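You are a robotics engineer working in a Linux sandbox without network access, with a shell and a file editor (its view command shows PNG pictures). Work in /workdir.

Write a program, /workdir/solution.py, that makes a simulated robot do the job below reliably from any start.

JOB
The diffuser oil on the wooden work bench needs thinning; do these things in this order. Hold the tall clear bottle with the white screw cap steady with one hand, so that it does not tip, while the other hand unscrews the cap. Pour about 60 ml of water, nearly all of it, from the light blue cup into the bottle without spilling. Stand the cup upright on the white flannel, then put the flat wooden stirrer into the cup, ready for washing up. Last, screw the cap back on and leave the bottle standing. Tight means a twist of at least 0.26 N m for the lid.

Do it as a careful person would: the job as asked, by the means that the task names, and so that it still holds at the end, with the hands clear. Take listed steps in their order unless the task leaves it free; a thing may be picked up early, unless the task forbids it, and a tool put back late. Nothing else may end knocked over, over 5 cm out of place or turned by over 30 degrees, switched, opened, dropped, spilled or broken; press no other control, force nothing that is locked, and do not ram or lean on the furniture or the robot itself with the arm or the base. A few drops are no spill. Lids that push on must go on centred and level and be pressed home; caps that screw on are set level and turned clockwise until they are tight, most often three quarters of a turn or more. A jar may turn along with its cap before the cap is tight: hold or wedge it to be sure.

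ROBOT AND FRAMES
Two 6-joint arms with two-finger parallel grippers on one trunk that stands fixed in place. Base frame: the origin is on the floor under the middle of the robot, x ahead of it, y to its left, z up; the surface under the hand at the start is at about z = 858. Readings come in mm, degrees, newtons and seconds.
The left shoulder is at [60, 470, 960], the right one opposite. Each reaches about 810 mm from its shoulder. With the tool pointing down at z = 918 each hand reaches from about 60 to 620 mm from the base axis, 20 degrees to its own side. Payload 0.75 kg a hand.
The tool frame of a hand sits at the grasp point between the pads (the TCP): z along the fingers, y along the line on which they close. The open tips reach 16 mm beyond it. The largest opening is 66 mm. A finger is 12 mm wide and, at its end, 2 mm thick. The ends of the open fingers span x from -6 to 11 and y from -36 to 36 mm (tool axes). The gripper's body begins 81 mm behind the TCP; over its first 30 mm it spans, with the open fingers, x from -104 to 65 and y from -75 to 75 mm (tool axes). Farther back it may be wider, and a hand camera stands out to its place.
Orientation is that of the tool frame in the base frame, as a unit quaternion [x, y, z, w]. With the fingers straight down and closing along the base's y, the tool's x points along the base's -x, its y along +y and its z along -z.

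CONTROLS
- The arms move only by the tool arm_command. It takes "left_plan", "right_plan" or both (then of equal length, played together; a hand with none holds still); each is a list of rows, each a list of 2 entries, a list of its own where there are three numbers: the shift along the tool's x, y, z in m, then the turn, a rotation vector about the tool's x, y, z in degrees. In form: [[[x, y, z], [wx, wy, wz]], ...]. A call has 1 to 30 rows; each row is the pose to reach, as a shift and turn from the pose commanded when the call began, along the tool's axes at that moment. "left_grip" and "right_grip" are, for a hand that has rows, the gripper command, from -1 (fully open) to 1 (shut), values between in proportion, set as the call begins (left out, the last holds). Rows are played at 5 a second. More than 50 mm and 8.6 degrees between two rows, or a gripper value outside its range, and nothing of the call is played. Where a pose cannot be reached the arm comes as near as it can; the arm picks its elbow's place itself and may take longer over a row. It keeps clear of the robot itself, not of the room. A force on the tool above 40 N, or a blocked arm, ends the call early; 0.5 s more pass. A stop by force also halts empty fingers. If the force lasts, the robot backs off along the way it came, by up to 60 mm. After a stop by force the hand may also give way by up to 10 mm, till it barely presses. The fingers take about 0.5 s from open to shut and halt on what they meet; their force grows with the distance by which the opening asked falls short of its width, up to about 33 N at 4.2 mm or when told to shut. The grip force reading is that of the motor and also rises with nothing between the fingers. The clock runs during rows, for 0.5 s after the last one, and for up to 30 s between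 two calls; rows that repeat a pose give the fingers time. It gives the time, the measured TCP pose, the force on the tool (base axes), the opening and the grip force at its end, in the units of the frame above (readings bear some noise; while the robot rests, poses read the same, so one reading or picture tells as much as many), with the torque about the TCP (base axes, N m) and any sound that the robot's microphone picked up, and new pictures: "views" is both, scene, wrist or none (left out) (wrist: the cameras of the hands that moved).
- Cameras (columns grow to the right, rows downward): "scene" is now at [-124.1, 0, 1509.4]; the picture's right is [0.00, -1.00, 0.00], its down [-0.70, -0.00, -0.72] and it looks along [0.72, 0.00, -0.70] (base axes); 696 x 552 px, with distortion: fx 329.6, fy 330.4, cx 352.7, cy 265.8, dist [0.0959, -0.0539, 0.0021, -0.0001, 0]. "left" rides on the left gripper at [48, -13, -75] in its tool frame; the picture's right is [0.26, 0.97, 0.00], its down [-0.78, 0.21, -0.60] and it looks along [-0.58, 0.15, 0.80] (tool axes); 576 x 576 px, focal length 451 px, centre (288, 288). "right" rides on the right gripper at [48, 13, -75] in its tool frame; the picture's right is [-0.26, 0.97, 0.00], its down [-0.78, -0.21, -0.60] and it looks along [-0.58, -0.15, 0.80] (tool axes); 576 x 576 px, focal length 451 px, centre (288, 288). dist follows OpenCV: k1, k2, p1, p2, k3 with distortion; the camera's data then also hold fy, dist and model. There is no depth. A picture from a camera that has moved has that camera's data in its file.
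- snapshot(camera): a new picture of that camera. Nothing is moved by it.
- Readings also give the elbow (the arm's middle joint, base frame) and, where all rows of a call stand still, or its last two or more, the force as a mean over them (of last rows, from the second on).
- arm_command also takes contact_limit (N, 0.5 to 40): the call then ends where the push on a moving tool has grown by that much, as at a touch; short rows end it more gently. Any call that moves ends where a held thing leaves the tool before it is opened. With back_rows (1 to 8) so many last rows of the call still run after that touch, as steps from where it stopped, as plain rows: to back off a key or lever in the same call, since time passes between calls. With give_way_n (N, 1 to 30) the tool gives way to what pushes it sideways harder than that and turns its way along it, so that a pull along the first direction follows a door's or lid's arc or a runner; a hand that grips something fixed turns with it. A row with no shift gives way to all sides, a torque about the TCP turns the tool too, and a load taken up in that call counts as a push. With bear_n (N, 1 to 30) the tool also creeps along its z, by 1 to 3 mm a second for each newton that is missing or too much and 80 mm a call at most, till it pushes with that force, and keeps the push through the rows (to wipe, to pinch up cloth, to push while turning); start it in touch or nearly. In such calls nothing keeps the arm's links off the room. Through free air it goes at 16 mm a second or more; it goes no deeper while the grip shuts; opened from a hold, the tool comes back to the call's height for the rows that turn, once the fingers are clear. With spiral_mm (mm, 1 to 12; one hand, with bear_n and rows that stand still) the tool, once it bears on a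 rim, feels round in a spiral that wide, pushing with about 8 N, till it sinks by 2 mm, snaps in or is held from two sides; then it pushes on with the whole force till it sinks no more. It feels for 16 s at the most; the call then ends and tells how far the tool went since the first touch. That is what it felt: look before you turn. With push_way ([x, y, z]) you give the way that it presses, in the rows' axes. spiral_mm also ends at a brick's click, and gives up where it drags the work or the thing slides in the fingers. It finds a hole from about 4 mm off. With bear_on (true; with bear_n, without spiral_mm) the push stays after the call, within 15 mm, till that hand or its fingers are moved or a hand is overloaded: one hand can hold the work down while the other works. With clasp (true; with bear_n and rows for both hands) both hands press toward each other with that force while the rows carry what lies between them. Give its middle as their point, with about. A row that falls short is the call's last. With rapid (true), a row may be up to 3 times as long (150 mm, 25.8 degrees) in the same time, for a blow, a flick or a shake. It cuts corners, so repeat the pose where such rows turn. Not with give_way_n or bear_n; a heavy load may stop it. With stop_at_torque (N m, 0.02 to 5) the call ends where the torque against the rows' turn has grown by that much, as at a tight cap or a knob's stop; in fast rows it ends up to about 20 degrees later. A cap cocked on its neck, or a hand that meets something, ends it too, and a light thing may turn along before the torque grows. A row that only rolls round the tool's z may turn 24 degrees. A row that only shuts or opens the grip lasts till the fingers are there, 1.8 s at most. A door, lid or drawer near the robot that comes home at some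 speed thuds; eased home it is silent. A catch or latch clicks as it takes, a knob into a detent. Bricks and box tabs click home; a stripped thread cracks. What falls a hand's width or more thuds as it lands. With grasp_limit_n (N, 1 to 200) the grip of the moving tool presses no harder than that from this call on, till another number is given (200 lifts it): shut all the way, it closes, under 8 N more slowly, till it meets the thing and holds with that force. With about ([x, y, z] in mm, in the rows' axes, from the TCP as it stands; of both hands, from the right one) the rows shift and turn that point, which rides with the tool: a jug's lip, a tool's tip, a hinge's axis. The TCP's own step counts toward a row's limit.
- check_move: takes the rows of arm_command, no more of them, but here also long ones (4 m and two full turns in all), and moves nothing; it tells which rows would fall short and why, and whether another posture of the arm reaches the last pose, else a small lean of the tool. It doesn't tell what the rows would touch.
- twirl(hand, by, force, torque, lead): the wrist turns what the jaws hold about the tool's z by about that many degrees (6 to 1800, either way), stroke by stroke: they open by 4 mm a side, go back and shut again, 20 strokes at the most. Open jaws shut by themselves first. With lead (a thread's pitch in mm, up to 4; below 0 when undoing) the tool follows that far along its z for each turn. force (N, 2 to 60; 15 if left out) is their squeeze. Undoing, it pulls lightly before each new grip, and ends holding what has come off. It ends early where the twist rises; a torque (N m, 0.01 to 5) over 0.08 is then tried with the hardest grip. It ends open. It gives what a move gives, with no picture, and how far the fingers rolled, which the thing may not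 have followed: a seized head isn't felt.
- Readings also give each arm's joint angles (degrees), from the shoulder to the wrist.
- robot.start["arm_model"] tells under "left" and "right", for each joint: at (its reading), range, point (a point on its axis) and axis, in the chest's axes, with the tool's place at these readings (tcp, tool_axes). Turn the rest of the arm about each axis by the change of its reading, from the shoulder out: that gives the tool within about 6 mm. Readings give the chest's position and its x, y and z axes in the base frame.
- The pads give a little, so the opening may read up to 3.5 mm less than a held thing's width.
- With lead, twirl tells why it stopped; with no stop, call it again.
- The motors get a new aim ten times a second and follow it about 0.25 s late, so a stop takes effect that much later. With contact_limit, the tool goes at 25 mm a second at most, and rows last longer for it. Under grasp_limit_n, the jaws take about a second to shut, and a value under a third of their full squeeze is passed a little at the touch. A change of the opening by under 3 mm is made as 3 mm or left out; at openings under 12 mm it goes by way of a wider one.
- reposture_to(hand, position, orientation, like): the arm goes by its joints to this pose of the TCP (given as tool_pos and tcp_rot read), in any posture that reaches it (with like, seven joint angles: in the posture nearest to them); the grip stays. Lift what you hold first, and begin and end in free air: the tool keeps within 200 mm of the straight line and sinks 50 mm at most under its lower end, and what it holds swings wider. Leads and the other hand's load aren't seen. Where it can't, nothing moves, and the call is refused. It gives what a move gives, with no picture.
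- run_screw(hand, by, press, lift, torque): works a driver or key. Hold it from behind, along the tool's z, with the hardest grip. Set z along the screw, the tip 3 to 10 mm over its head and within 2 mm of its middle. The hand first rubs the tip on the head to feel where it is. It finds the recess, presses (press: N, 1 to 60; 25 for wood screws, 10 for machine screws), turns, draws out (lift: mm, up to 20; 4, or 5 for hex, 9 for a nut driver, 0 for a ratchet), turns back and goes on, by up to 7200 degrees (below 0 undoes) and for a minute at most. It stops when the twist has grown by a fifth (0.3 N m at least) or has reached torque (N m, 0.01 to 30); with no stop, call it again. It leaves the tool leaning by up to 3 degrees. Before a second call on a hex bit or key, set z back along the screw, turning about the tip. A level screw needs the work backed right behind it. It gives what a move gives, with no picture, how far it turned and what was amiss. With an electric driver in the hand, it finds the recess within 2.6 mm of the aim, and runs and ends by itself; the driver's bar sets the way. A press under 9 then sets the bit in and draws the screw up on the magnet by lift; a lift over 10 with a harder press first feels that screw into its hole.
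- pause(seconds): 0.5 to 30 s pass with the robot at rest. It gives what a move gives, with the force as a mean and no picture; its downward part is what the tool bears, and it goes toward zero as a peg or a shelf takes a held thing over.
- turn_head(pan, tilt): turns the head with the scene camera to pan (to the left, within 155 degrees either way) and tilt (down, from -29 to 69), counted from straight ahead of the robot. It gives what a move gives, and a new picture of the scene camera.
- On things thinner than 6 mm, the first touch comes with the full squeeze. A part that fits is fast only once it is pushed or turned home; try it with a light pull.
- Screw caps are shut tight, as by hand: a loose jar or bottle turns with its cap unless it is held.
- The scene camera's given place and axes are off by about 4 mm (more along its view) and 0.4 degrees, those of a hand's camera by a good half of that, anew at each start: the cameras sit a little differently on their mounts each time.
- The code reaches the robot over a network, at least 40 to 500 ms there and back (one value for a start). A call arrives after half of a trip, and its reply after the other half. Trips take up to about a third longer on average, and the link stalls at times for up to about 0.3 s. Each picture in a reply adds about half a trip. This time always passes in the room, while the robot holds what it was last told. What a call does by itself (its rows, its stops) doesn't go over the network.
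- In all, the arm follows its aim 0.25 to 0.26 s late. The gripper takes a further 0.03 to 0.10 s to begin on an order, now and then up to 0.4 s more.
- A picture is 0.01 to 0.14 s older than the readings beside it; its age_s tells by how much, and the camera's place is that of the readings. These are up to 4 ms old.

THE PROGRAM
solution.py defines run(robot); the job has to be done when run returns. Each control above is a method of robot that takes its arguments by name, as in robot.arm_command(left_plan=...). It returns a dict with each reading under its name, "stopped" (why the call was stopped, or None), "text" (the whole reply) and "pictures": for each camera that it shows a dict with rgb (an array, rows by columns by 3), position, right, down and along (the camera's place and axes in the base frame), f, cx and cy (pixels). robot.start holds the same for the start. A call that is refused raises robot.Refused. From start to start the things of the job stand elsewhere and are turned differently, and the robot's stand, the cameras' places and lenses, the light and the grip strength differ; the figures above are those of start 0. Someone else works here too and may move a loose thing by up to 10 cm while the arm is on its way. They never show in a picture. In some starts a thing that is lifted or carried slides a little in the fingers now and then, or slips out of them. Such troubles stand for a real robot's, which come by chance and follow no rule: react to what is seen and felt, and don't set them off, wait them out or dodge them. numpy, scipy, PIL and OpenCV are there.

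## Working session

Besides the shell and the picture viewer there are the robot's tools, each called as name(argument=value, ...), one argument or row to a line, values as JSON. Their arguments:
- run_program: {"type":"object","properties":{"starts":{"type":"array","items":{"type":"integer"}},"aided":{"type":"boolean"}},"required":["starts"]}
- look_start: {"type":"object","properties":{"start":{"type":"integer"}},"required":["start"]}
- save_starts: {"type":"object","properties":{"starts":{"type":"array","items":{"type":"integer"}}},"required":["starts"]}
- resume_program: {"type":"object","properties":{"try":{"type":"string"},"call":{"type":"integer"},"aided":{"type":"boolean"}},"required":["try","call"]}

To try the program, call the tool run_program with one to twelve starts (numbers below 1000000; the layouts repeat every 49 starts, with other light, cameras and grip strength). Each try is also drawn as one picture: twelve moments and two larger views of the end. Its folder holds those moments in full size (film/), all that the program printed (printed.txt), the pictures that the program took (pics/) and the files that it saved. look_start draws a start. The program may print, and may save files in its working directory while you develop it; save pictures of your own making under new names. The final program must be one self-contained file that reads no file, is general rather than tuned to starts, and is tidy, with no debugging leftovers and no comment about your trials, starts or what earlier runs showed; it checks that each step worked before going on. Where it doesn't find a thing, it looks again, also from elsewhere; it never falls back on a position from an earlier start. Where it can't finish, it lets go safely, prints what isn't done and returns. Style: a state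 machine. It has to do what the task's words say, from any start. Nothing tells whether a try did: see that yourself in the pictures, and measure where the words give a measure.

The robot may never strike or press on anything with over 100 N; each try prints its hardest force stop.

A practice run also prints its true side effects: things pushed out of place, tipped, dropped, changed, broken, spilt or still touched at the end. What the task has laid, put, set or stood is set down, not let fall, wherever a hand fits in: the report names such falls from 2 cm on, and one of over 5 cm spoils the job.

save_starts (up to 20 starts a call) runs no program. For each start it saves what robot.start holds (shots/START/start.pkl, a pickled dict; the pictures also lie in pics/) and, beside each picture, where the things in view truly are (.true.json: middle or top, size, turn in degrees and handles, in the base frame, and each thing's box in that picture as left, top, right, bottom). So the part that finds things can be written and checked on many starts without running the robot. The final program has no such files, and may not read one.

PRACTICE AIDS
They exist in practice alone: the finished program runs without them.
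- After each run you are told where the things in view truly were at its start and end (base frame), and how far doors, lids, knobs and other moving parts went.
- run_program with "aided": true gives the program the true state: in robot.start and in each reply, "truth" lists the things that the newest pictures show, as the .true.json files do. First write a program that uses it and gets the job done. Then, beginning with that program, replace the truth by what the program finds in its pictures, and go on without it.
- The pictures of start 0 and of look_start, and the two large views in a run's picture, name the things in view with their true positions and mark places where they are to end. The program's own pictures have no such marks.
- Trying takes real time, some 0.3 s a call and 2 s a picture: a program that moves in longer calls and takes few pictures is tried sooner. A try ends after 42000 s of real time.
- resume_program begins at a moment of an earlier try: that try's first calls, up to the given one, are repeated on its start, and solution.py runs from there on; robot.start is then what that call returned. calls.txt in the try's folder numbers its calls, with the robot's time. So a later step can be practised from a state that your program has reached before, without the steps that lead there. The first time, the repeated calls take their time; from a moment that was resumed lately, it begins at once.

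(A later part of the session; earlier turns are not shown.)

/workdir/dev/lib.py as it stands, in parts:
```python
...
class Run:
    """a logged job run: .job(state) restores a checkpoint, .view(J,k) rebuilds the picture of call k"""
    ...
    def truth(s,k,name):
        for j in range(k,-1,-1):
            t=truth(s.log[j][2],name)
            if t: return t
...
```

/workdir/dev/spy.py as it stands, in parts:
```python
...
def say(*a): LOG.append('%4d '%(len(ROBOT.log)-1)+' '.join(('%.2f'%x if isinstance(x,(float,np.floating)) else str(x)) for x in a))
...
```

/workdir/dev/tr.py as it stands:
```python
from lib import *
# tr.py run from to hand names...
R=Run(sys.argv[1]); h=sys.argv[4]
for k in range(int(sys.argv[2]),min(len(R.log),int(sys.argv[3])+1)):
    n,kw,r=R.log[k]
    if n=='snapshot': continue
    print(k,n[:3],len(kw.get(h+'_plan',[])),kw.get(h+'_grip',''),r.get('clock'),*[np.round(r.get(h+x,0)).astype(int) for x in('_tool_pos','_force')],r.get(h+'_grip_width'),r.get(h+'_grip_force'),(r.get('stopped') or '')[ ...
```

run_program(
  starts=[9,10,17,19,4,8,7,16,29,37],
  aided=true,
)

```text
start 9: the program ran to its end; ended at 605 s after 241 calls; force stops 0; side effects: none; picture: runs/031_start9/film.png
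truly, at the start (base frame, mm): diffuser oil bottle middle [465.0, 28.0, 960.0], turned 131.0 degrees; soaking beaker middle [351.0, 428.0, 896.0], turned -49.0 degrees; face flannel middle [385.0, -164.0, 856.0], its own corners [[301.0, -87.0, 856.0], [308.0, -244.0, 856.0], [465.0, -240.0, 856.0], [458.0, -82.0, 856.0]], 100% lying open; wooden stirrer middle [340.0, 186.0, 856.0], turned 141.0 degrees; make-up brush middle [525.0, 482.0, 860.0], turned -74.0 degrees; spare brush head middle [510.0, 607.0, 861.0], turned -96.0 degrees; stud press lever middle [630.0, -274.0, 1081.0], turned to -0.0 degrees (shut 0.0, open 32.0); rechargeable battery middle [551.0, 336.0, 864.0], turned -86.0 degrees; rechargeable battery middle [553.0, 308.0, 864.0], turned -86.0 degrees; leather tab middle [569.0, -319.0, 858.0], turned -98.0 degrees; battery tray middle [554.0, 292.0, 859.0], turned -86.0 degrees; rechargeable battery middle [555.0, 276.0, 864.0], turned -86.0 degrees; wide-tooth comb middle [592.0, 585.0, 856.0], turned -80.0 degrees; laundry stamp middle [627.0, 388.0, 892.0], turned -86.0 degrees
truly, at the end (base frame, mm): diffuser oil bottle middle [465.0, 34.0, 960.0], turned 110.0 degrees; soaking beaker middle [381.0, -166.0, 901.0], turned -156.0 degrees; face flannel middle [385.0, -164.0, 856.0], its own corners [[301.0, -87.0, 856.0], [308.0, -244.0, 856.0], [465.0, -240.0, 856.0], [458.0, -82.0, 856.0]], 100% lying open; wooden stirrer middle [400.0, -182.0, 942.0], turned 139.0 degrees; stud press lever middle [630.0, -274.0, 1081.0], turned to -0.0 degrees (shut 0.0, open 32.0); make-up brush middle [525.0, 482.0, 860.0], turned -74.0 degrees; spare brush head middle [510.0, 607.0, 861.0], turned -96.0 degrees
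truly, parts that move: stud press lever turns from 0 (shut) to 32 (open) degrees: -0 at the start, -0 to -0 on the way, -0 at the end; hot towel cabinet door turns from 0 (shut) to 88 (open) degrees: 0 at the start, 0 to 0 on the way, 0 at the end; stud press ram slides from 0 (shut) to 37 (open) mm: 0 at the start, 0 to 0 on the way, 0 at the end; electric toothbrush power button slides from 0 (shut) to 3 (open) mm: -0 at the start, -0 to -0 on the way, -0 at the end; label printer print button slides from 0 (shut) to 3 (open) mm: -0 at the start, -0 to -0 on the way, -0 at the end; battery tester test button slides from 0 (shut) to 3 (open) mm: -0 at the start, -0 to -0 on the way, -0 at the end; battery charger switch slides from 0 (shut) to 14 (open) mm: 0 at the start, 0 to 0 on the way, 0 at the end; ultraviolet steriliser start button slides from 0 (shut) to 3 (open) mm: -0 at the start, -0 to -0 on the way, -0 at the end

start 10: the program ran to its end; ended at 656 s after 296 calls; force stops 0; side effects: none; picture: runs/031_start10/film.png
truly, at the start (base frame, mm): diffuser oil bottle middle [499.0, 13.0, 958.0], turned 16.0 degrees; soaking beaker middle [395.0, 357.0, 894.0], turned -69.0 degrees; face flannel middle [446.0, -180.0, 854.0], its own corners [[360.0, -104.0, 854.0], [370.0, -261.0, 854.0], [527.0, -254.0, 854.0], [517.0, -97.0, 854.0]], 100% lying open; wooden stirrer middle [420.0, 178.0, 854.0], turned 167.0 degrees; make-up brush middle [572.0, 469.0, 858.0], turned -73.0 degrees; spare brush head middle [555.0, 594.0, 859.0], turned -95.0 degrees; stud press lever middle [693.0, -285.0, 1079.0], turned to -0.0 degrees (shut 0.0, open 32.0); rechargeable battery middle [601.0, 323.0, 862.0], turned -85.0 degrees
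truly, at the end (base frame, mm): diffuser oil bottle middle [504.0, 14.0, 958.0], turned -2.0 degrees; soaking beaker middle [430.0, -168.0, 899.0], turned -174.0 degrees; face flannel middle [446.0, -180.0, 854.0], its own corners [[360.0, -104.0, 854.0], [370.0, -261.0, 854.0], [527.0, -254.0, 854.0], [517.0, -97.0, 854.0]], 100% lying open; wooden stirrer middle [409.0, -154.0, 940.0], turned -33.0 degrees
truly, parts that move: stud press lever turns from 0 (shut) to 32 (open) degrees: -0 at the start, -0 to -0 on the way, -0 at the end; stud press ram slides from 0 (shut) to 37 (open) mm: 0 at the start, 0 to 0 on the way, 0 at the end; hot towel cabinet door turns from 0 (shut) to 88 (open) degrees: 0 at the start, 0 to 0 on the way, 0 at the end; electric toothbrush power button slides from 0 (shut) to 3 (open) mm: -0 at the start, -0 to -0 on the way, -0 at the end; battery tester test button slides from 0 (shut) to 3 (open) mm: -0 at the start, -0 to -0 on the way, -0 at the end; label printer print button slides from 0 (shut) to 3 (open) mm: -0 at the start, -0 to -0 on the way, -0 at the end; battery charger switch slides from 0 (shut) to 14 (open) mm: 0 at the start, 0 to 0 on the way, 0 at the end; right bench unit top drawer slides from 0 (shut) to 504 (open) mm: 0 at the start, 0 to 0 on the way, 0 at the end
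Trouble in screwing the cap tight: the bottle's top is out of reach

start 17: the program ran to its end; ended at 725 s after 295 calls; force stops 6, the hardest at 52 N; side effects: none; picture: runs/031_start17/film.png
truly, at the start (base frame, mm): diffuser oil bottle middle [439.0, 98.0, 965.0], turned -165.0 degrees; soaking beaker middle [429.0, 224.0, 901.0], turned -74.0 degrees; face flannel middle [367.0, -197.0, 862.0], its own corners [[287.0, -115.0, 862.0], [286.0, -273.0, 862.0], [444.0, -276.0, 862.0], [444.0, -118.0, 862.0]], 100% lying open; wooden stirrer middle [281.0, 395.0, 862.0], turned 157.0 degrees; stud press lever middle [607.0, -317.0, 1086.0], turned to -0.0 degrees (shut 0.0, open 32.0); make-up brush middle [535.0, 443.0, 866.0], turned -76.0 degrees; spare brush head middle [527.0, 568.0, 866.0], turned -98.0 degrees; leather tab middle [544.0, -359.0, 863.0], turned -100.0 degrees; lid middle [439.0, 98.0, 1060.0], turned -165.0 degrees; rechargeable battery middle [555.0, 295.0, 870.0], turned -88.0 degrees; rechargeable battery middle [556.0, 267.0, 870.0], turned -88.0 degrees; wide-tooth comb middle [607.0, 543.0, 862.0], turned -82.0 degrees; leather tab middle [541.0, -259.0, 863.0], turned -80.0 degrees; sponge middle [636.0, -417.0, 875.0]; stud press ram middle [673.0, -315.0, 976.0], slid to 0.0 (shut 0.0, open 37.0); battery tray middle [556.0, 251.0, 865.0], turned -88.0 degrees
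truly, at the end (base frame, mm): diffuser oil bottle middle [439.0, 98.0, 965.0], turned -165.0 degrees; soaking beaker middle [367.0, -196.0, 907.0], turned -90.0 degrees; face flannel middle [367.0, -197.0, 862.0], its own corners [[287.0, -115.0, 862.0], [286.0, -273.0, 862.0], [444.0, -276.0, 862.0], [444.0, -118.0, 862.0]], 100% lying open; wooden stirrer middle [281.0, 395.0, 862.0], turned 157.0 degrees; stud press lever middle [607.0, -317.0, 1086.0], turned to -0.0 degrees (shut 0.0, open 32.0); lid middle [292.0, 237.0, 874.0], turned -126.0 degrees; make-up brush middle [535.0, 443.0, 866.0], turned -76.0 degrees; spare brush head middle [527.0, 568.0, 866.0], turned -98.0 degrees; leather tab middle [544.0, -359.0, 863.0], turned -100.0 degrees
truly, parts that move: stud press lever turns from 0 (shut) to 32 (open) degrees: -0 at the start, -0 to -0 on the way, -0 at the end; stud press ram slides from 0 (shut) to 37 (open) mm: 0 at the start, 0 to 0 on the way, 0 at the end; hot towel cabinet door turns from 0 (shut) to 88 (open) degrees: 0 at the start, 0 to 0 on the way, 0 at the end; hot towel cabinet switch slides from 0 (shut) to 14 (open) mm: 0 at the start, 0 to 0 on the way, 0 at the end; electric toothbrush power button slides from 0 (shut) to 3 (open) mm: -0 at the start, -0 to -0 on the way, -0 at the end; battery tester test button slides from 0 (shut) to 3 (open) mm: -0 at the start, -0 to -0 on the way, -0 at the end; label printer print button slides from 0 (shut) to 3 (open) mm: -0 at the start, -0 to -0 on the way, -0 at the end; battery charger switch slides from 0 (shut) to 14 (open) mm: 0 at the start, 0 to 0 on the way, 0 at the end
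Trouble in putting the stirrer into the cup: the left arm was stopped: stopped in row 6 (left hand): the force on the tool passed its limit at 52 N (the readings are from after the stop); the commanded pose is now the measured one
Trouble in putting the stirrer into the cup: the left arm was stopped: stopped in row 6 (left hand): the force on the tool passed its limit at 44 N (the readings are from after the stop); the commanded pose is now the measured one
Trouble in putting the stirrer into the cup: the left arm was stopped: stopped in row 6 (left hand): the force on the tool passed its limit at 49 N (the readings are from after the stop); the commanded pose is now the measured one
Trouble in putting the stirrer into the cup: the left arm was stopped: stopped in row 6 (left hand): the force on the tool passed its limit at 51 N (the readings are from after the stop); the commanded pose is now the measured one
Trouble in putting the stirrer into the cup: the left arm was stopped: stopped in row 6 (left hand): the force on the tool passed its limit at 49 N (the readings are from after the stop); the commanded pose is now the measured one
Trouble in putting the stirrer into the cup: the left arm was stopped: stopped in row 6 (left hand): the force on the tool passed its limit at 51 N (the readings are from after the stop); the commanded pose is now the measured one
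Not done: putting the stirrer into the cup, setting the cap on the bottle, screwing the cap tight

start 19: the program ran to its end; ended at 749 s after 346 calls; force stops 0; side effects: scent oil was pushed out of place; picture: runs/031_start19/film.png
truly, at the start (base frame, mm): diffuser oil bottle middle [510.0, -386.0, 967.0], turned 93.0 degrees; soaking beaker middle [567.0, 33.0, 903.0], turned 68.0 degrees; face flannel middle [408.0, -536.0, 864.0], its own corners [[338.0, -445.0, 864.0], [318.0, -601.0, 864.0], [473.0, -625.0, 864.0], [494.0, -469.0, 864.0]], 100% lying open; wooden stirrer middle [466.0, -19.0, 864.0], turned -110.0 degrees; lid middle [510.0, -386.0, 1062.0], turned 93.0 degrees; stud press lever middle [630.0, -687.0, 1088.0], turned to -0.0 degrees (shut 0.0, open 32.0); label roll middle [613.0, -514.0, 876.0], turned -96.0 degrees; leather tab middle [572.0, -621.0, 865.0], turned -88.0 degrees; electric toothbrush middle [659.0, -358.0, 968.0], turned -96.0 degrees
truly, at the end (base frame, mm): diffuser oil bottle middle [373.0, 148.0, 967.0], turned 174.0 degrees; soaking beaker middle [407.0, -533.0, 908.0], turned -106.0 degrees; face flannel middle [408.0, -536.0, 864.0], its own corners [[338.0, -445.0, 864.0], [318.0, -601.0, 864.0], [473.0, -625.0, 864.0], [494.0, -469.0, 864.0]], 100% lying open; wooden stirrer middle [420.0, -554.0, 949.0], turned 122.0 degrees; lid middle [373.0, 148.0, 1062.0], turned 133.0 degrees; stud press lever middle [630.0, -687.0, 1088.0], turned to -0.0 degrees (shut 0.0, open 32.0)
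truly, parts that move: stud press lever turns from 0 (shut) to 32 (open) degrees: -0 at the start, -0 to -0 on the way, -0 at the end; stud press ram slides from 0 (shut) to 37 (open) mm: 0 at the start, 0 to 0 on the way, 0 at the end; electric toothbrush power button slides from 0 (shut) to 3 (open) mm: -0 at the start, -0 to -0 on the way, -0 at the end; ultrasonic cleaner start button slides from 0 (shut) to 3 (open) mm: -0 at the start, -0 to -0 on the way, -0 at the end; battery tester test button slides from 0 (shut) to 3 (open) mm: -0 at the start, -0 to -0 on the way, -0 at the end; left bench unit top drawer slides from 0 (shut) to 504 (open) mm: 0 at the start, 0 to 0 on the way, 0 at the end; battery charger switch slides from 0 (shut) to 14 (open) mm: 0 at the start, 0 to 0 on the way, 0 at the end; ultraviolet steriliser start button slides from 0 (shut) to 3 (open) mm: -0 at the start, -0 to -0 on the way, -0 at the end
Trouble in unscrewing the cap: the bottle is not where it was expected
Trouble in putting the stirrer into the cup: the fingers have missed the stirrer

start 4: the program ran to its end; ended at 549 s after 236 calls; force stops 0; side effects: none; picture: runs/031_start4/film.png
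truly, at the start (base frame, mm): diffuser oil bottle middle [461.0, 115.0, 967.0], turned 58.0 degrees; soaking beaker middle [403.0, 487.0, 903.0], turned 9.0 degrees; face flannel middle [355.0, -95.0, 863.0], its own corners [[280.0, -9.0, 863.0], [269.0, -166.0, 863.0], [426.0, -179.0, 863.0], [436.0, -22.0, 863.0]], 100% lying open; wooden stirrer middle [413.0, 269.0, 863.0], turned -138.0 degrees; stud press lever middle [586.0, -231.0, 1088.0], turned to -0.0 degrees (shut 0.0, open 32.0); make-up brush middle [564.0, 532.0, 867.0], turned -80.0 degrees; lid middle [461.0, 115.0, 1062.0], turned 58.0 degrees; rechargeable battery middle [574.0, 384.0, 871.0], turned -92.0 degrees; hot towel cabinet door middle [673.0, -479.0, 992.0], turned to 0.0 degrees (shut 0.0, open 88.0); face flannel middle [558.0, -590.0, 863.0], its own corners [[481.0, -533.0, 863.0], [476.0, -631.0, 863.0], [634.0, -644.0, 863.0], [638.0, -546.0, 863.0]], 100% lying open; rechargeable battery middle [573.0, 356.0, 871.0], turned -92.0 degrees; rechargeable battery middle [572.0, 324.0, 871.0], turned -92.0 degrees; battery tray middle [572.0, 340.0, 866.0], turned -92.0 degrees; leather tab middle [521.0, -268.0, 865.0], turned -104.0 degrees; rechargeable battery middle [571.0, 294.0, 871.0], turned -92.0 degrees; spare brush head middle [563.0, 658.0, 868.0], turned -102.0 degrees
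truly, at the end (base frame, mm): diffuser oil bottle middle [455.0, 114.0, 967.0], turned 45.0 degrees; soaking beaker middle [355.0, -96.0, 908.0], turned -100.0 degrees; face flannel middle [355.0, -95.0, 863.0], its own corners [[280.0, -9.0, 863.0], [269.0, -166.0, 863.0], [426.0, -179.0, 863.0], [436.0, -22.0, 863.0]], 100% lying open; wooden stirrer middle [357.0, -121.0, 949.0], turned 94.0 degrees; stud press lever middle [586.0, -231.0, 1088.0], turned to -0.0 degrees (shut 0.0, open 32.0); lid middle [455.0, 114.0, 1062.0], turned -112.0 degrees; hot towel cabinet door middle [673.0, -479.0, 992.0], turned to 0.0 degrees (shut 0.0, open 88.0)
truly, parts that move: stud press lever turns from 0 (shut) to 32 (open) degrees: -0 at the start, -0 to -0 on the way, -0 at the end; hot towel cabinet door turns from 0 (shut) to 88 (open) degrees: 0 at the start, 0 to 0 on the way, 0 at the end; stud press ram slides from 0 (shut) to 37 (open) mm: 0 at the start, 0 to 0 on the way, 0 at the end; hot towel cabinet switch slides from 0 (shut) to 14 (open) mm: 0 at the start, 0 to 0 on the way, 0 at the end; electric toothbrush power button slides from 0 (shut) to 3 (open) mm: -0 at the start, -0 to -0 on the way, -0 at the end; battery tester test button slides from 0 (shut) to 3 (open) mm: -0 at the start, -0 to -0 on the way, -0 at the end; label printer print button slides from 0 (shut) to 3 (open) mm: -0 at the start, -0 to -0 on the way, -0 at the end; right bench unit top drawer slides from 0 (shut) to 504 (open) mm: 0 at the start, 0 to 0 on the way, 0 at the end

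start 8: the program ran to its end; ended at 634 s after 254 calls; force stops 0; side effects: none; picture: runs/031_start8/film.png
truly, at the start (base frame, mm): diffuser oil bottle middle [444.0, -65.0, 957.0], turned -108.0 degrees; soaking beaker middle [442.0, 326.0, 893.0], turned 34.0 degrees; face flannel middle [414.0, -224.0, 854.0], its own corners [[330.0, -146.0, 854.0], [337.0, -303.0, 854.0], [494.0, -300.0, 854.0], [487.0, -143.0, 854.0]], 100% lying open; wooden stirrer middle [334.0, 219.0, 854.0], turned -113.0 degrees; stud press lever middle [659.0, -335.0, 1078.0], turned to -0.0 degrees (shut 0.0, open 32.0); spare brush head middle [542.0, 546.0, 858.0], turned -96.0 degrees; make-up brush middle [556.0, 422.0, 858.0], turned -74.0 degrees; leather tab middle [597.0, -379.0, 855.0], turned -98.0 degrees; lid middle [444.0, -65.0, 1052.0], turned -108.0 degrees; wide-tooth comb middle [623.0, 525.0, 853.0], turned -80.0 degrees
truly, at the end (base frame, mm): diffuser oil bottle middle [443.0, -68.0, 957.0], turned -104.0 degrees; soaking beaker middle [415.0, -226.0, 898.0], turned -24.0 degrees; face flannel middle [414.0, -224.0, 854.0], its own corners [[330.0, -146.0, 854.0], [337.0, -303.0, 854.0], [494.0, -300.0, 854.0], [487.0, -143.0, 854.0]], 100% lying open; wooden stirrer middle [395.0, -210.0, 939.0], turned -42.0 degrees; stud press lever middle [659.0, -335.0, 1078.0], turned to -0.0 degrees (shut 0.0, open 32.0); spare brush head middle [542.0, 546.0, 858.0], turned -96.0 degrees
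truly, parts that move: stud press lever turns from 0 (shut) to 32 (open) degrees: -0 at the start, -0 to -0 on the way, -0 at the end; stud press ram slides from 0 (shut) to 37 (open) mm: 0 at the start, 0 to 0 on the way, 0 at the end; hot towel cabinet door turns from 0 (shut) to 88 (open) degrees: 0 at the start, 0 to 0 on the way, 0 at the end; electric toothbrush power button slides from 0 (shut) to 3 (open) mm: -0 at the start, -0 to -0 on the way, -0 at the end; battery tester test button slides from 0 (shut) to 3 (open) mm: -0 at the start, -0 to -0 on the way, -0 at the end; label printer print button slides from 0 (shut) to 3 (open) mm: -0 at the start, -0 to -0 on the way, -0 at the end; right bench unit top drawer slides from 0 (shut) to 504 (open) mm: 0 at the start, 0 to 0 on the way, 0 at the end; battery charger switch slides from 0 (shut) to 14 (open) mm: 0 at the start, 0 to 0 on the way, 0 at the end

start 7: the program ran to its end; ended at 540 s after 258 calls; force stops 0; side effects: spilled 7 ml or g; something was spilt; picture: runs/031_start7/film.png
truly, at the start (base frame, mm): diffuser oil bottle middle [462.0, 48.0, 966.0], turned -58.0 degrees; soaking beaker middle [535.0, 412.0, 902.0], turned -51.0 degrees; face flannel middle [520.0, -194.0, 862.0], its own corners [[440.0, -112.0, 862.0], [438.0, -270.0, 862.0], [595.0, -274.0, 862.0], [597.0, -116.0, 862.0]], 100% lying open; wooden stirrer middle [566.0, 251.0, 862.0], turned -17.0 degrees
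truly, at the end (base frame, mm): diffuser oil bottle middle [463.0, 48.0, 966.0], turned -70.0 degrees; soaking beaker middle [517.0, -193.0, 907.0], turned -53.0 degrees; face flannel middle [520.0, -194.0, 862.0], its own corners [[440.0, -112.0, 862.0], [438.0, -270.0, 862.0], [595.0, -274.0, 862.0], [597.0, -116.0, 862.0]], 100% lying open; wooden stirrer middle [500.0, -175.0, 948.0], turned -46.0 degrees
truly, parts that move: stud press lever turns from 0 (shut) to 32 (open) degrees: -0 at the start, -0 to -0 on the way, -0 at the end; electric toothbrush power button slides from 0 (shut) to 3 (open) mm: -0 at the start, -0 to -0 on the way, -0 at the end; stud press ram slides from 0 (shut) to 37 (open) mm: 0 at the start, 0 to 0 on the way, 0 at the end; left bench unit top drawer slides from 0 (shut) to 504 (open) mm: 0 at the start, 0 to 0 on the way, 0 at the end; ultraviolet steriliser start button slides from 0 (shut) to 3 (open) mm: -0 at the start, -0 to -0 on the way, -0 at the end; label printer print button slides from 0 (shut) to 3 (open) mm: -0 at the start, -0 to -0 on the way, -0 at the end; right bench unit top drawer slides from 0 (shut) to 504 (open) mm: 0 at the start, 0 to 0 on the way, 0 at the end; battery charger switch slides from 0 (shut) to 14 (open) mm: 0 at the start, 0 to 0 on the way, 0 at the end

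start 16: the program ran to its end; ended at 641 s after 289 calls; force stops 0; side effects: none; picture: runs/031_start16/film.png
truly, at the start (base frame, mm): diffuser oil bottle middle [571.0, 167.0, 975.0], turned 78.0 degrees; soaking beaker middle [582.0, 341.0, 911.0], turned -118.0 degrees; face flannel middle [557.0, -138.0, 871.0], its own corners [[472.0, -61.0, 871.0], [481.0, -218.0, 871.0], [638.0, -212.0, 871.0], [629.0, -55.0, 871.0]], 100% lying open; wooden stirrer middle [457.0, 354.0, 871.0], turned -118.0 degrees; lid middle [571.0, 167.0, 1070.0], turned 78.0 degrees
truly, at the end (base frame, mm): diffuser oil bottle middle [435.0, 117.0, 975.0], turned 44.0 degrees; soaking beaker middle [556.0, -137.0, 916.0], turned 155.0 degrees; face flannel middle [557.0, -138.0, 871.0], its own corners [[472.0, -61.0, 871.0], [481.0, -218.0, 871.0], [638.0, -212.0, 871.0], [629.0, -55.0, 871.0]], 100% lying open; wooden stirrer middle [531.0, -131.0, 956.0], turned -14.0 degrees; lid middle [435.0, 117.0, 1070.0], turned 16.0 degrees
truly, parts that move: stud press lever turns from 0 (shut) to 32 (open) degrees: -0 at the start, -0 to -0 on the way, -0 at the end; electric toothbrush power button slides from 0 (shut) to 3 (open) mm: -0 at the start, -0 to -0 on the way, -0 at the end; battery tester test button slides from 0 (shut) to 3 (open) mm: -0 at the start, -0 to -0 on the way, -0 at the end; left bench unit top drawer slides from 0 (shut) to 504 (open) mm: 0 at the start, 0 to 0 on the way, 0 at the end; battery charger switch slides from 0 (shut) to 14 (open) mm: 0 at the start, 0 to 0 on the way, 0 at the end; stud press ram slides from 0 (shut) to 37 (open) mm: 0 at the start, 0 to 0 on the way, 0 at the end; label printer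 print button slides from 0 (shut) to 3 (open) mm: -0 at the start, -0 to -0 on the way, -0 at the end; hot towel cabinet door turns from 0 (shut) to 88 (open) degrees: 0 at the start, 0 to 0 on the way, 0 at the end

start 29: the program did not end by itself; ended at 554 s after 259 calls; force stops 1, the hardest at 40 N; side effects: stir stick is still touched; picture: runs/031_start29/film.png
truly, at the start (base frame, mm): diffuser oil bottle middle [430.0, 150.0, 960.0], turned -152.0 degrees; soaking beaker middle [449.0, 330.0, 896.0], turned -73.0 degrees; face flannel middle [345.0, -128.0, 856.0], its own corners [[268.0, -42.0, 856.0], [260.0, -200.0, 856.0], [417.0, -210.0, 856.0], [425.0, -53.0, 856.0]], 100% lying open; wooden stirrer middle [289.0, 439.0, 856.0], turned 118.0 degrees; stud press lever middle [578.0, -260.0, 1081.0], turned to -0.0 degrees (shut 0.0, open 32.0); lid middle [430.0, 150.0, 1055.0], turned -152.0 degrees; make-up brush middle [545.0, 503.0, 860.0], turned -79.0 degrees; leather tab middle [513.0, -299.0, 858.0], turned -103.0 degrees; rechargeable battery middle [557.0, 354.0, 864.0], turned -91.0 degrees; hot towel cabinet door middle [668.0, -507.0, 984.0], turned to 0.0 degrees (shut 0.0, open 88.0); spare brush head middle [542.0, 628.0, 861.0], turned -101.0 degrees; rechargeable battery middle [556.0, 327.0, 864.0], turned -91.0 degrees; face flannel middle [555.0, -620.0, 856.0], its own corners [[477.0, -564.0, 856.0], [474.0, -662.0, 856.0], [632.0, -673.0, 856.0], [635.0, -575.0, 856.0]], 100% lying open; battery tray middle [556.0, 310.0, 859.0], turned -91.0 degrees; rechargeable battery middle [556.0, 294.0, 864.0], turned -91.0 degrees; sponge middle [602.0, -361.0, 869.0]
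truly, at the end (base frame, mm): diffuser oil bottle middle [429.0, 150.0, 960.0], turned -143.0 degrees; soaking beaker middle [344.0, -128.0, 901.0], turned -121.0 degrees; face flannel middle [345.0, -128.0, 856.0], its own corners [[268.0, -42.0, 856.0], [260.0, -200.0, 856.0], [417.0, -210.0, 856.0], [425.0, -53.0, 856.0]], 100% lying open; wooden stirrer middle [322.0, 470.0, 1187.0], turned 0.0 degrees; stud press lever middle [578.0, -260.0, 1081.0], turned to -0.0 degrees (shut 0.0, open 32.0); lid middle [290.0, 239.0, 868.0], turned -115.0 degrees; make-up brush middle [545.0, 503.0, 860.0], turned -79.0 degrees; hot towel cabinet door middle [668.0, -507.0, 984.0], turned to 0.0 degrees (shut 0.0, open 88.0)
truly, parts that move: stud press lever turns from 0 (shut) to 32 (open) degrees: -0 at the start, -0 to -0 on the way, -0 at the end; hot towel cabinet door turns from 0 (shut) to 88 (open) degrees: 0 at the start, 0 to 0 on the way, 0 at the end; stud press ram slides from 0 (shut) to 37 (open) mm: 0 at the start, 0 to 0 on the way, 0 at the end; hot towel cabinet switch slides from 0 (shut) to 14 (open) mm: 0 at the start, 0 to 0 on the way, 0 at the end; electric toothbrush power button slides from 0 (shut) to 3 (open) mm: -0 at the start, -0 to -0 on the way, -0 at the end; label printer print button slides from 0 (shut) to 3 (open) mm: -0 at the start, -0 to -0 on the way, -0 at the end; battery tester test button slides from 0 (shut) to 3 (open) mm: -0 at the start, -0 to -0 on the way, -0 at the end; battery charger switch slides from 0 (shut) to 14 (open) mm: 0 at the start, 0 to 0 on the way, 0 at the end
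Trouble in putting the stirrer into the cup: the left arm was stopped: stopped in row 6 (left hand): the force on the tool passed its limit at 40 N (the readings are from after the stop); the commanded pose is now the measured one
Trouble in putting the stirrer into the cup: the stirrer is not to be seen in the hand
Trouble in putting the stirrer into the cup: the stirrer is not to be seen in the hand
Trouble in putting the stirrer into the cup: the stirrer is not to be seen in the hand
Trouble in putting the stirrer into the cup: the stirrer is not to be seen in the hand

start 37: the program ran to its end; ended at 1700 s after 633 calls; force stops 0; side effects: none; picture: runs/031_start37/film.png
truly, at the start (base frame, mm): diffuser oil bottle middle [488.0, -35.0, 975.0], turned 65.0 degrees; soaking beaker middle [494.0, 93.0, 911.0], turned 96.0 degrees; face flannel middle [404.0, -364.0, 871.0], its own corners [[324.0, -283.0, 871.0], [323.0, -440.0, 871.0], [480.0, -443.0, 871.0], [481.0, -286.0, 871.0]], 100% lying open; wooden stirrer middle [311.0, 24.0, 871.0], turned 73.0 degrees; stud press lever middle [643.0, -486.0, 1096.0], turned to -0.0 degrees (shut 0.0, open 32.0); spare brush head middle [566.0, 400.0, 876.0], turned -99.0 degrees; leather tab middle [578.0, -427.0, 873.0], turned -81.0 degrees; leather tab middle [580.0, -527.0, 873.0], turned -101.0 degrees; signet ring middle [569.0, 597.0, 878.0], turned -69.0 degrees; flower brooch middle [592.0, 546.0, 878.0], turned -89.0 degrees; trinket dish middle [591.0, 603.0, 876.0], turned -89.0 degrees; tap aerator middle [611.0, 594.0, 880.0], turned -89.0 degrees; make-up brush middle [574.0, 275.0, 875.0], turned -77.0 degrees; label roll middle [605.0, -316.0, 883.0], turned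 -89.0 degrees; silver bangle middle [590.0, 655.0, 878.0], turned -89.0 degrees; stud press ram middle [709.0, -484.0, 985.0], slid to 0.0 (shut 0.0, open 37.0)
truly, at the end (base frame, mm): diffuser oil bottle middle [377.0, -133.0, 975.0], turned -158.0 degrees; soaking beaker middle [403.0, -359.0, 916.0], turned 35.0 degrees; face flannel middle [404.0, -364.0, 871.0], its own corners [[324.0, -283.0, 871.0], [323.0, -440.0, 871.0], [480.0, -443.0, 871.0], [481.0, -286.0, 871.0]], 100% lying open; wooden stirrer middle [421.0, -376.0, 957.0], turned 138.0 degrees; lid middle [381.0, -134.0, 1078.0], turned 95.0 degrees; stud press lever middle [643.0, -486.0, 1096.0], turned to -0.0 degrees (shut 0.0, open 32.0); spare brush head middle [566.0, 400.0, 876.0], turned -99.0 degrees; leather tab middle [578.0, -427.0, 873.0], turned -81.0 degrees
truly, parts that move: stud press lever turns from 0 (shut) to 32 (open) degrees: -0 at the start, -0 to -0 on the way, -0 at the end; stud press ram slides from 0 (shut) to 37 (open) mm: 0 at the start, 0 to 0 on the way, 0 at the end; label printer print button slides from 0 (shut) to 3 (open) mm: -0 at the start, -0 to -0 on the way, -0 at the end; hot towel cabinet door turns from 0 (shut) to 88 (open) degrees: 0 at the start, 0 to 0 on the way, 0 at the end; electric toothbrush power button slides from 0 (shut) to 3 (open) mm: -0 at the start, -0 to -0 on the way, -0 at the end; battery charger switch slides from 0 (shut) to 14 (open) mm: 0 at the start, 0 to 0 on the way, 0 at the end; ultraviolet steriliser start button slides from 0 (shut) to 3 (open) mm: -0 at the start, -0 to -0 on the way, -0 at the end; ultrasonic cleaner start button slides from 0 (shut) to 3 (open) mm: -0 at the start, -0 to -0 on the way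, -0 at the end
Trouble in putting the stirrer into the cup: the right arm was stopped: stopped in row 3 (right hand): the held thing left the tool; the commanded pose is now the measured one
Trouble in unscrewing the cap: the cap has not run down its thread and has to come off again
Trouble in unscrewing the cap: the cap does not come off
Trouble in unscrewing the cap: the cap does not come off
Trouble in unscrewing the cap: the cap does not come off
Trouble in unscrewing the cap: the bottle is not where it was expected
Trouble in unscrewing the cap: the cap has left the fingers
Not done: unscrewing the cap, pouring the water, standing the cup on the flannel, putting the stirrer into the cup, setting the cap on the bottle, screwing the cap tight
```

```bash
cd /workdir/dev; free -m | head -2; cat /sys/fs/cgroup/memory.max /sys/fs/cgroup/memory.events 2>/dev/null | tr '\n' ' '; dmesg 2>/dev/null | grep -i "killed" | tail -2 | cut -c1-200; ls ../runs/031_start29; tail -3 ../runs/031_start29/calls.txt | cut -c1-200; tail -3 ../runs/031_start29/printed.txt | cut -c1-200; cat /tmp/dry1.txt | cut -c1-4 | sort | uniq -c; grep -n -A1 TROUBLE ../runs/031_start17/say.txt | head -2 | cut -c1-150; grep -B3 -A1 TROUBLE ../runs/031_start19/say.txt | cut -c1-150
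```

```text
               total        used        free      shared  buff/cache   available
Mem:            3984         303        3739          13         132        3681
calls.txt
ck_dip_stirrer.pkl
ck_pour.pkl
ck_recover.pkl
ck_stand_cup.pkl
ck_unscrew.pkl
film
film.png
pics
printed.txt
solution.py
257 551.4 s arm_command
258 552.7 s turn_head
259 554.3 s turn_head
Trouble in putting the stirrer into the cup: the stirrer is not to be seen in the hand
Trouble in putting the stirrer into the cup: the stirrer is not to be seen in the hand
Trouble in putting the stirrer into the cup: the stirrer is not to be seen in the hand
      7 FAIL
    213 ok  
     32 trbl
48: 127 TROUBLE Trouble('the left arm was stopped: stopped in row 6 (left hand): the force on the tool passed its limit at 52 N (the readings are from
49- 127 move815 < line818 < touch_down834 < surround1242 < pick1252 < fetch1269 < dip_stirrer1625
  43 let_go right [380.  150.  857.9]
  46 == unscrew 279s
  49 locate bottle [375.2 147.  858. ] 0.51 [-4.8 -3.   0. ]
  49 TROUBLE Trouble('the bottle is not where it was expected')
  49 confirm1182 < surround1231 < steady_bottle1447 < straddle_cap1461 < take_cap_off1494 < unscrew1586
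--
 205 fit_near fit [-0.3  0.5 -2.   0.  -0.   0.4] 1.00 
 207 fit_near fit [-1.7  0.  -0.6  0.  -0.  -0.2] 0.87 
 210 touch [0.1 0.8 8.3] [1.0, 5.3, -7.2]
 211 TROUBLE Trouble('the fingers have missed the stirrer')
 211 shut1247 < pick1253 < fetch1269 < dip_stirrer1625
```

```bash
cd /workdir/dev && for s in 9 10 17 19 4 8 7 16 37; do echo "$s: $(grep '== ' ../runs/031_start$s/say.txt | awk '{printf "%s%s@%s ", substr($3,1,3),$1,$4}' | cut -d' ' -f3-)"; done; ./S 031_start37 0 2000 | awk '/== set_cap_on/{p=1} p' | head -60 | cut -c1-118
```

```text
9: uns24@166s pou63@410s sta101@3033s dip117@6137s set149@10106s tig179@13160s end241@15165s 
10: uns24@175s pou69@417s sta107@2720s dip123@5298s set179@10841s tig209@12868s rec209@12868s tig233@12990s end296@14085s 
17: uns24@177s pou61@398s sta100@2644s dip117@3102s rec127@3149s dip149@3269s rec159@3328s dip182@3441s rec192@3498s dip215@3619s rec225@3679s dip247@3780s rec257@3839s dip281@3966s giv291@4025s end295@4041s 
19: uns24@141s mak24@141s uns46@279s rec49@292s uns70@363s pou105@544s sta164@2913s dip199@7528s rec211@8478s dip233@10347s set264@13121s tig294@14563s end346@15587s 
4: uns24@179s pou61@396s sta100@2367s dip116@2513s set149@3339s tig179@4250s end236@7351s 
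8: uns24@163s pou61@384s sta125@3074s dip141@5840s set174@9767s tig203@12076s end254@13498s 
7: uns24@153s pou61@355s sta100@2561s dip135@7597s set169@10656s tig199@12690s end258@14554s 
16: uns24@169s mak24@169s uns45@278s pou80@449s sta119@2337s dip154@3194s set187@3408s tig217@4412s end289@8291s 
37: uns24@174s mak24@176s uns46@318s pou81@507s sta123@3351s dip139@6599s rec152@8037s dip174@10311s set206@13739s tig236@15537s rec267@16176s uns288@16252s rec349@18493s uns373@18658s rec437@21067s uns461@21199s rec528@23487s uns552@23630s rec555@23650s uns576@23728s giv628@25443s end633@25509s 
 206 == set_cap_on 13739s
 210 locate cap [404.9 -2.1 869.3] 0.98 [ 0.4 -0.6 1. ]
 213 fit_near fit [ 0.5 -0.1 -0.2 0. 0. 0. ] 1.00 
 215 fit_near fit [ 0.2 -0.1 -0.2 0. 0. 0. ] 0.91 
 217 shut right cap 35.90 [-0.8 0.7 1.2 -0.1 -0.2 0.2]
 219 check_hold held cap [ 0.6 -0.1 0.3 0.2 -0.7 0. ] 0.82
 224 locate bottle [ 377. -152. 867.2] 0.81 [ 0. 0.9 -0.5]
 226 fit_near fit [ 0.1 -0.4 0. -0. -0. 0.5] 0.78 
 228 fit_near fit [ 0.5 -0.2 -0.9 -0. -0. -0.5] 0.79 
 230 shut left bottle 38.90 [ 0.8 -0.2 -0.1 -0.1 0.2 -0.1]
 232 check_hold held cap [-0.2 -0. -0.2 0. 0.2 -0. ] 0.52
 234 hook True [386.0, -145.0, 1096.0] y-55.0 t15; [383.0, -156.0, 975.0] y53.0 t0 [383.0, -156.0, 1076.0] y-56.0 t1; 
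 236 == tighten 15537s
 239 straddle_cap held cap [-4.2 3.6 4.1 0.3 -0. -0. ] 0.64
 241 stride 0.27 -0.09 [379.0, -158.0, 1075.0] y-54.0 t0; [383.0, -157.0, 975.0] y53.0 t0
 242 stride 0.23 -0.05 [379.0, -158.0, 1075.0] y-54.0 t0; [383.0, -157.0, 975.0] y53.0 t0
 243 stride 0.17 -0.03 [379.0, -158.0, 1075.0] y-54.0 t0; [383.0, -157.0, 975.0] y53.0 t0
 244 stride 0.07 -0.09 [379.0, -158.0, 1075.0] y-54.0 t0; [383.0, -157.0, 975.0] y53.0 t0
 246 shut right cap 37.40 [-0.2 -0.2 0.4 -0.1 -0. -0.2]
 247 stride 0.60 -0.33 [378.0, -156.0, 1075.0] y-70.0 t0; [382.0, -155.0, 975.0] y38.0 t0
 250 shut right cap 37.40 [-0.3 -0.8 0.2 -0.1 0.1 -0.7]
 251 stride 0.74 -0.66 [379.0, -155.0, 1075.0] y-69.0 t0; [382.0, -155.0, 975.0] y38.0 t0
 254 shut right cap 37.40 [ 0.6 -0.7 -0.5 -0.1 0.2 -0.5]
 255 stride 0.99 -0.70 [379.0, -155.0, 1076.0] y-69.0 t0; [383.0, -155.0, 975.0] y38.0 t0
 258 shut right cap 37.40 [ 0.1 -0.9 0.1 -0.1 0.2 -0.6]
 259 stride 0.85 -0.67 [379.0, -155.0, 1076.0] y-69.0 t0; [382.0, -155.0, 975.0] y38.0 t0
 267 TROUBLE Trouble('the cap has not run down its thread and has to come off again')
 267 tighten1670
 267 == recover 16176s
 288 locate cup [ 396.2 -356.7 872. ] 0.59 [-0.6 -1. 0.8]
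 288 locate bottle [ 375.5 -153.1 867.4] 0.43 [-1.6 -0.3 1.1]
 288 locate flannel [ 396. -361.7 872.1] 0.42 [-0.1 0.8 -4.5]
 288 == unscrew 16252s
 291 locate bottle [ 375.6 -151.8 867.8] 0.62 [0.1 1.3 0.4]
 293 fit_near fit [ 0.4 0.3 -0. -0. -0. -0.5] 0.73 
 295 fit_near fit [-0.4 0.1 -0.5 -0. -0. 0.3] 0.72 
 297 shut left bottle 38.30 [ 0.5 -1. 0.1 0.3 0.1 -0.2]
 301 straddle_cap held cap [-9.6 2.6 8. 0.2 -0.7 -0. ] 0.59
 304 shut right cap 35.40 [-0.8 -0.1 0.3 0.5 0. -0.1]
 308 shut right cap 33.90 [-0.7 -1.1 0.6 0.4 0. -0.1]
 312 shut right cap 37.80 [-0.4 -1.4 -0.2 0.3 0. 0.4]
 316 shut right cap 36.50 [-0.2 1.9 -0.4 -0.1 -0. 0.2]
 318 shift_cap 12 False [-2.1 1.1 -8.4]
 319 shift_cap -12 False [0.3 2.6 0.5]
 322 shut right cap 35.90 [-0.6 3.8 0.5 -0.1 0.2 0.2]
 326 shut right cap 37.40 [ 0.6 5.8 0.5 -0.5 0.2 -0.1]
 328 shift_cap 12 False [ -2.2 1.3 -10.3]
 329 shift_cap -12 False [-0.3 2.3 -1.4]
 332 shut right cap 35.60 [-0.7 2.2 -0.3 0.1 0.1 0. ]
 336 shut right cap 37.80 [-0.7 -0.8 0.1 0.3 0.1 0. ]
 338 shift_cap 12 False [ 2. -4.5 -9.4]
 339 shift_cap -12 False [ 4.2 -2.7 -0. ]
 342 shut right cap 37.60 [-0.7 1.8 0.1 -0.1 0.2 0.1]
 346 shut right cap 36.30 [-0.1 1.7 -0.6 0.1 0.1 -0.2]
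 348 shift_cap 12 False [-0.8 -0. -8.3]
 349 shift_cap -12 False [1.8 1.8 0.5]
 349 TROUBLE Trouble('the cap does not come off')
 349 take_cap_off1503 < unscrew1586
 349 == recover 18493s
 373 locate cup [ 396.3 -357.1 871.9] 0.57 [ 0.1 -0.4 -0.1]
```

```bash
cd /workdir/dev; python3 tr.py 031_start37 229 247 right lid "oil bottle" | cut -c1-130; python3 fits.py 031_start37 330 4 232 239 291 295 301 p239
```

```text
229 arm 0  589.7 [ 290 -465 1215] [11  1 12] 35.9 32.8  [ 285 -466 1210] t37 [ 383 -156  975] t0
230 arm 0  591.6 [ 290 -465 1215] [10  1 12] 35.9 32.6  [ 285 -466 1210] t37 [ 383 -156  975] t0
231 arm 14  595.4 [ 380 -155 1140] [3 1 7] 35.9 33.7  [ 380 -155 1128] t1 [ 383 -156  975] t0
233 arm 14  599.6 [ 387 -142 1106] [12 11 10] 35.9 33.3  [ 386 -145 1096] t15 [ 383 -156  975] t0
234 arm 22  604.8 [ 384 -156 1088] [ 2 -2  8] 35.9 33.0  [ 383 -156 1076] t1 [ 383 -157  975] t0
235 arm 4 -0.696969696969697 606.6 [ 383 -154 1087] [3 1 7] 55.9 0.1  [ 379 -158 1075] t0 [ 383 -157  975] t0
236 arm 7  608.9 [ 380 -155 1139] [ -1  -1 -10] 55.9 0.1  [ 379 -158 1075] t0 [ 383 -157  975] t0
237 arm 13  612.5 [ 382 -156 1137] [-21  -8 -13] 55.9 0.2  [ 379 -158 1075] t0 [ 383 -157  975] t0
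238 arm 8  615.0 [ 383 -156 1088] [21  9  6] 55.9 0.0  [ 379 -158 1075] t0 [ 383 -157  975] t0
240 arm 3  617.0 [ 382 -161 1088] [10  6  0] 55.9 0.0  [ 379 -158 1075] t0 [ 383 -157  975] t0
241 arm 5  618.8 [ 384 -161 1092] [17  8  6] 55.9 0.1  [ 379 -158 1075] t0 [ 383 -157  975] t0
242 arm 5  620.6 [ 383 -161 1092] [16  7  6] 55.9 0.0  [ 379 -158 1075] t0 [ 383 -157  975] t0
243 arm 5  622.4 [ 383 -162 1091] [14  7  5] 55.9 0.0  [ 379 -158 1075] t0 [ 383 -157  975] t0
244 arm 6  624.5 [ 382 -163 1090] [12  8  5] 55.9 0.0  [ 379 -158 1075] t0 [ 383 -157  975] t0
245 arm 14  628.1 [ 382 -160 1089] [-18  -9  -9] 55.9 0.0  [ 379 -158 1075] t0 [ 383 -157  975] t0
246 arm 4 1.0 634.5 [ 383 -160 1089] [-15  -6  -8] 37.4 32.5  [ 379 -158 1075] t0 [ 383 -157  975] t0
247 arm 5  636.4 [ 382 -160 1089] [16  7  3] 37.4 32.9  [ 378 -156 1075] t0 [ 382 -155  975] t0
```

View /workdir/m.png

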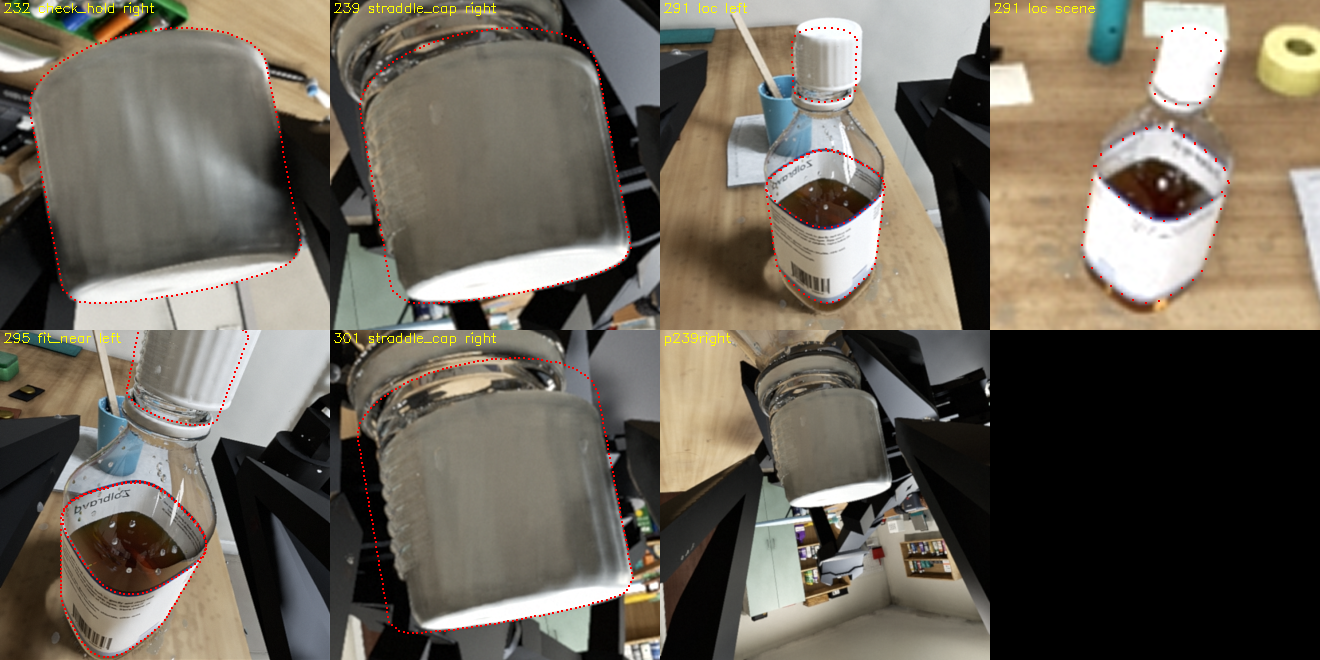

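```bash
cd /workdir/dev && cat > t.py <<'E'
from lib import *
for s in (9,10,19,4,8,7,16,37):
    R=Run(f'031_start{s}'); L=[l.split() for l in open(f'/workdir/runs/{R.name}/say.txt')]
    H=[(int(l[0]),l[2]) for l in L if l[1]=='hook']; k=H[-1][0]
    def rel(j): a,b=R.truth(j,'lid'),R.truth(j,'oil bottle'); return '%s t%s/%s'%((np.array(a['centre'])-b['centre']).astype(int),a['tilt'],b['tilt'])
    st=[l for l in L if l[1]=='stride']
    print(s,[h[1][0] for h in H],rel(k),rel(k+1),'end',rel(int(st[-1][0])),'M',' '.join(l[2][1:] for l in st[-8:]),len(st),'neck',[l[4] for l in L if l[1]=='shut' and l[3]=='bottle'][:3])
E
python3 t.py; grep -E "check_hold|watch_hold" ../runs/031_start37/say.txt | head -14 | sed 's/  */ /g'; python3 tr.py 031_start37 146 153 right stirrer | cut -c1-120; python3 tr.py 031_start17 121 128 left stirrer | cut -c1-120; ./S 031_start17 117 126;  python3 tr.py 031_start19 206 211 right stirrer | cut -c1-120
```

```text
9 ['T'] [ -1   0 101] t0/0 [ 0  0 98] t0/0 end [-2  2 95] t1/1 M .33 .21 .30 .35 .59 .83 .79 .74 19 neck ['36.60', '36.90']
10 ['T'] [ -1   1 102] t1/0 [ 0  1 98] t0/0 end [-1  1 95] t1/1 M .22 .18 .19 .27 .46 .49 .71 .91 19 neck ['36.10', '37.40', '39.30']
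19 ['T'] [  0   0 100] t1/0 [ 0  0 98] t0/0 end [ 0  0 95] t0/0 M .23 .21 .27 .25 .54 .89 .92 .66 20 neck ['38.00', '35.20', '34.60']
4 ['T'] [ -1   1 101] t1/0 [ 0  0 98] t0/0 end [ 0  0 95] t0/0 M .23 .26 .34 .47 .07 .07 .05 .04 20 neck ['36.40', '35.90']
8 ['T'] [  0   0 103] t1/0 [ 1  0 98] t0/0 end [-1  0 94] t1/1 M .28 .11 .17 .32 .62 .93 .91 .82 20 neck ['34.40', '38.20']
7 ['T'] [  0   0 100] t0/0 [ 0  0 98] t0/0 end [ 0  2 95] t1/1 M .22 .25 .20 .12 .53 .01 .78 .85 18 neck ['36.70', '36.10']
16 ['T'] [ -1   0 100] t1/0 [ 0  0 98] t0/0 end [ 1  1 95] t1/1 M .25 .26 .58 .01 .39 .02 .13 .13 21 neck ['36.20', '33.70', '33.70']
37 ['T'] [  0   1 101] t1/0 [ -4  -1 100] t0/0 end [ -3   0 101] t0/0 M .27 .23 .17 .07 .60 .74 .99 .85 8 neck ['37.40', '37.60', '38.90']
 36 check_hold held bottle [ 2.1 0.3 -4.9 -0. -1.1 -0.3] 0.62
 38 check_hold held bottle [ 0.6 -0.3 -0.6 -0.1 0.1 0.1] 0.73
 78 check_hold held cap [ 0.6 -0. -1.5 0.3 -0.6 0. ] 0.87
 83 check_hold held cap [ 0.9 -0. -0.3 0.1 -0.4 0. ] 0.87
 102 check_hold held cup [ 0.9 -0.3 -0.8 -1. -1.3 -0. ] 0.72
 111 check_hold held cup [-0.5 -0.1 0.3 0.1 0.6 -0.1] 0.72
 113 watch_hold held cup [-0.2 -0. -0.8 0. 0.2 0. ] 0.81
 115 watch_hold held cup [ 0.1 -0. -0.6 0. -0.1 -0. ] 0.84
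 117 watch_hold held cup [ 0.3 -0.1 -0.5 0.2 0.2 -0. ] 0.85
 120 watch_hold held cup [-0.2 -0.1 -0.7 0.2 0.2 0. ] 0.67
 128 check_hold held cup [-0.2 -1. -0.6 -0.7 -1.3 -0.2] 0.81
 188 check_hold held stirrer [ 0.2 -0.2 -0.8 -0. -2.1 0.3] 0.59
 195 check_hold held stirrer [ 0. 0. 1.2 0. 0.8 -0.1] 0.76
 219 check_hold held cap [ 0.6 -0.1 0.3 0.2 -0.7 0. ] 0.82
146 arm 5  401.9 [295 -22 916] [2 2 6] 40.0 0.1  [311  24 871] t0
148 arm 5  404.3 [296 -16 894] [1 0 5] 40.0 0.1  [311  24 871] t0
149 arm 6  406.4 [296 -15 889] [ 1 -1 16] 40.0 0.0  [311  24 871] t0
150 arm 5  408.2 [297 -14 894] [ 0 -1 -8] 40.0 0.1  [311  24 871] t0
151 arm 4 1.0 410.1 [296 -14 893] [ 0 -3 -2] 10.8 32.9  [311  24 871] t0
152 arm 6  411.9 [296 -15 910] [1 2 1] 0.0 25.8 stopped in row 3  [311  25 871] t0
153 arm 0  413.4 [296 -15 910] [0 1 1] 0.0 26.1  [311  25 871] t0
121 arm 4 -0.21212121212121215 326.8 [312 299 992] [ 3 -1  7] 39.9 0.1  [281 395 862] t0
122 arm 19  331.7 [321 377 932] [10 -5  0] 39.9 0.1  [281 395 862] t0
124 arm 6  334.4 [326 373 900] [2 0 8] 39.9 0.1  [281 395 862] t0
126 arm 5  336.7 [332 373 876] [2 1 8] 39.9 0.1  [281 395 862] t0
127 arm 6  338.7 [332 373 876] [-8  1  1] 39.9 0.1 stopped in row 6  [281 395 862] t0
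128 arm 4 -1.0 340.6 [332 373 877] [1 0 3] 65.7 0.0  [281 395 862] t0
-- 031_start17
 117 locate cup [ 366.3 -199.3 861.2] 0.81 [ 0.3 -1.6 -1.5]
 117 inspect False
 117 == dip_stirrer 3102s
 120 locate stirrer [276.5 398.4 857. ] 0.60 [-0.6 3.2 -1.6]
 123 fit_near fit [-5.9 3.4 -2.6 -0. -0. -0.1] 1.00 
 125 fit_near fit [-3.3 -1.3 -3. -0. -0. -0.1] 1.00 
206 arm 6  465.6 [473  -4 897] [-15 -17   0] 40.0 0.0  [466 -19 864] t0
208 arm 5  467.4 [476   6 878] [-16 -18   1] 40.0 0.0  [466 -19 864] t0
209 arm 6  469.2 [479  10 874] [-18 -21   5] 40.0 1.1  [466 -19 864] t0
210 arm 5  470.9 [478  10 879] [10  9 -7] 40.0 0.1  [466 -19 864] t0
211 arm 4 1.0 472.5 [477  10 880] [-2 -1 -8] 0.0 25.3  [465 -19 864] t0
```

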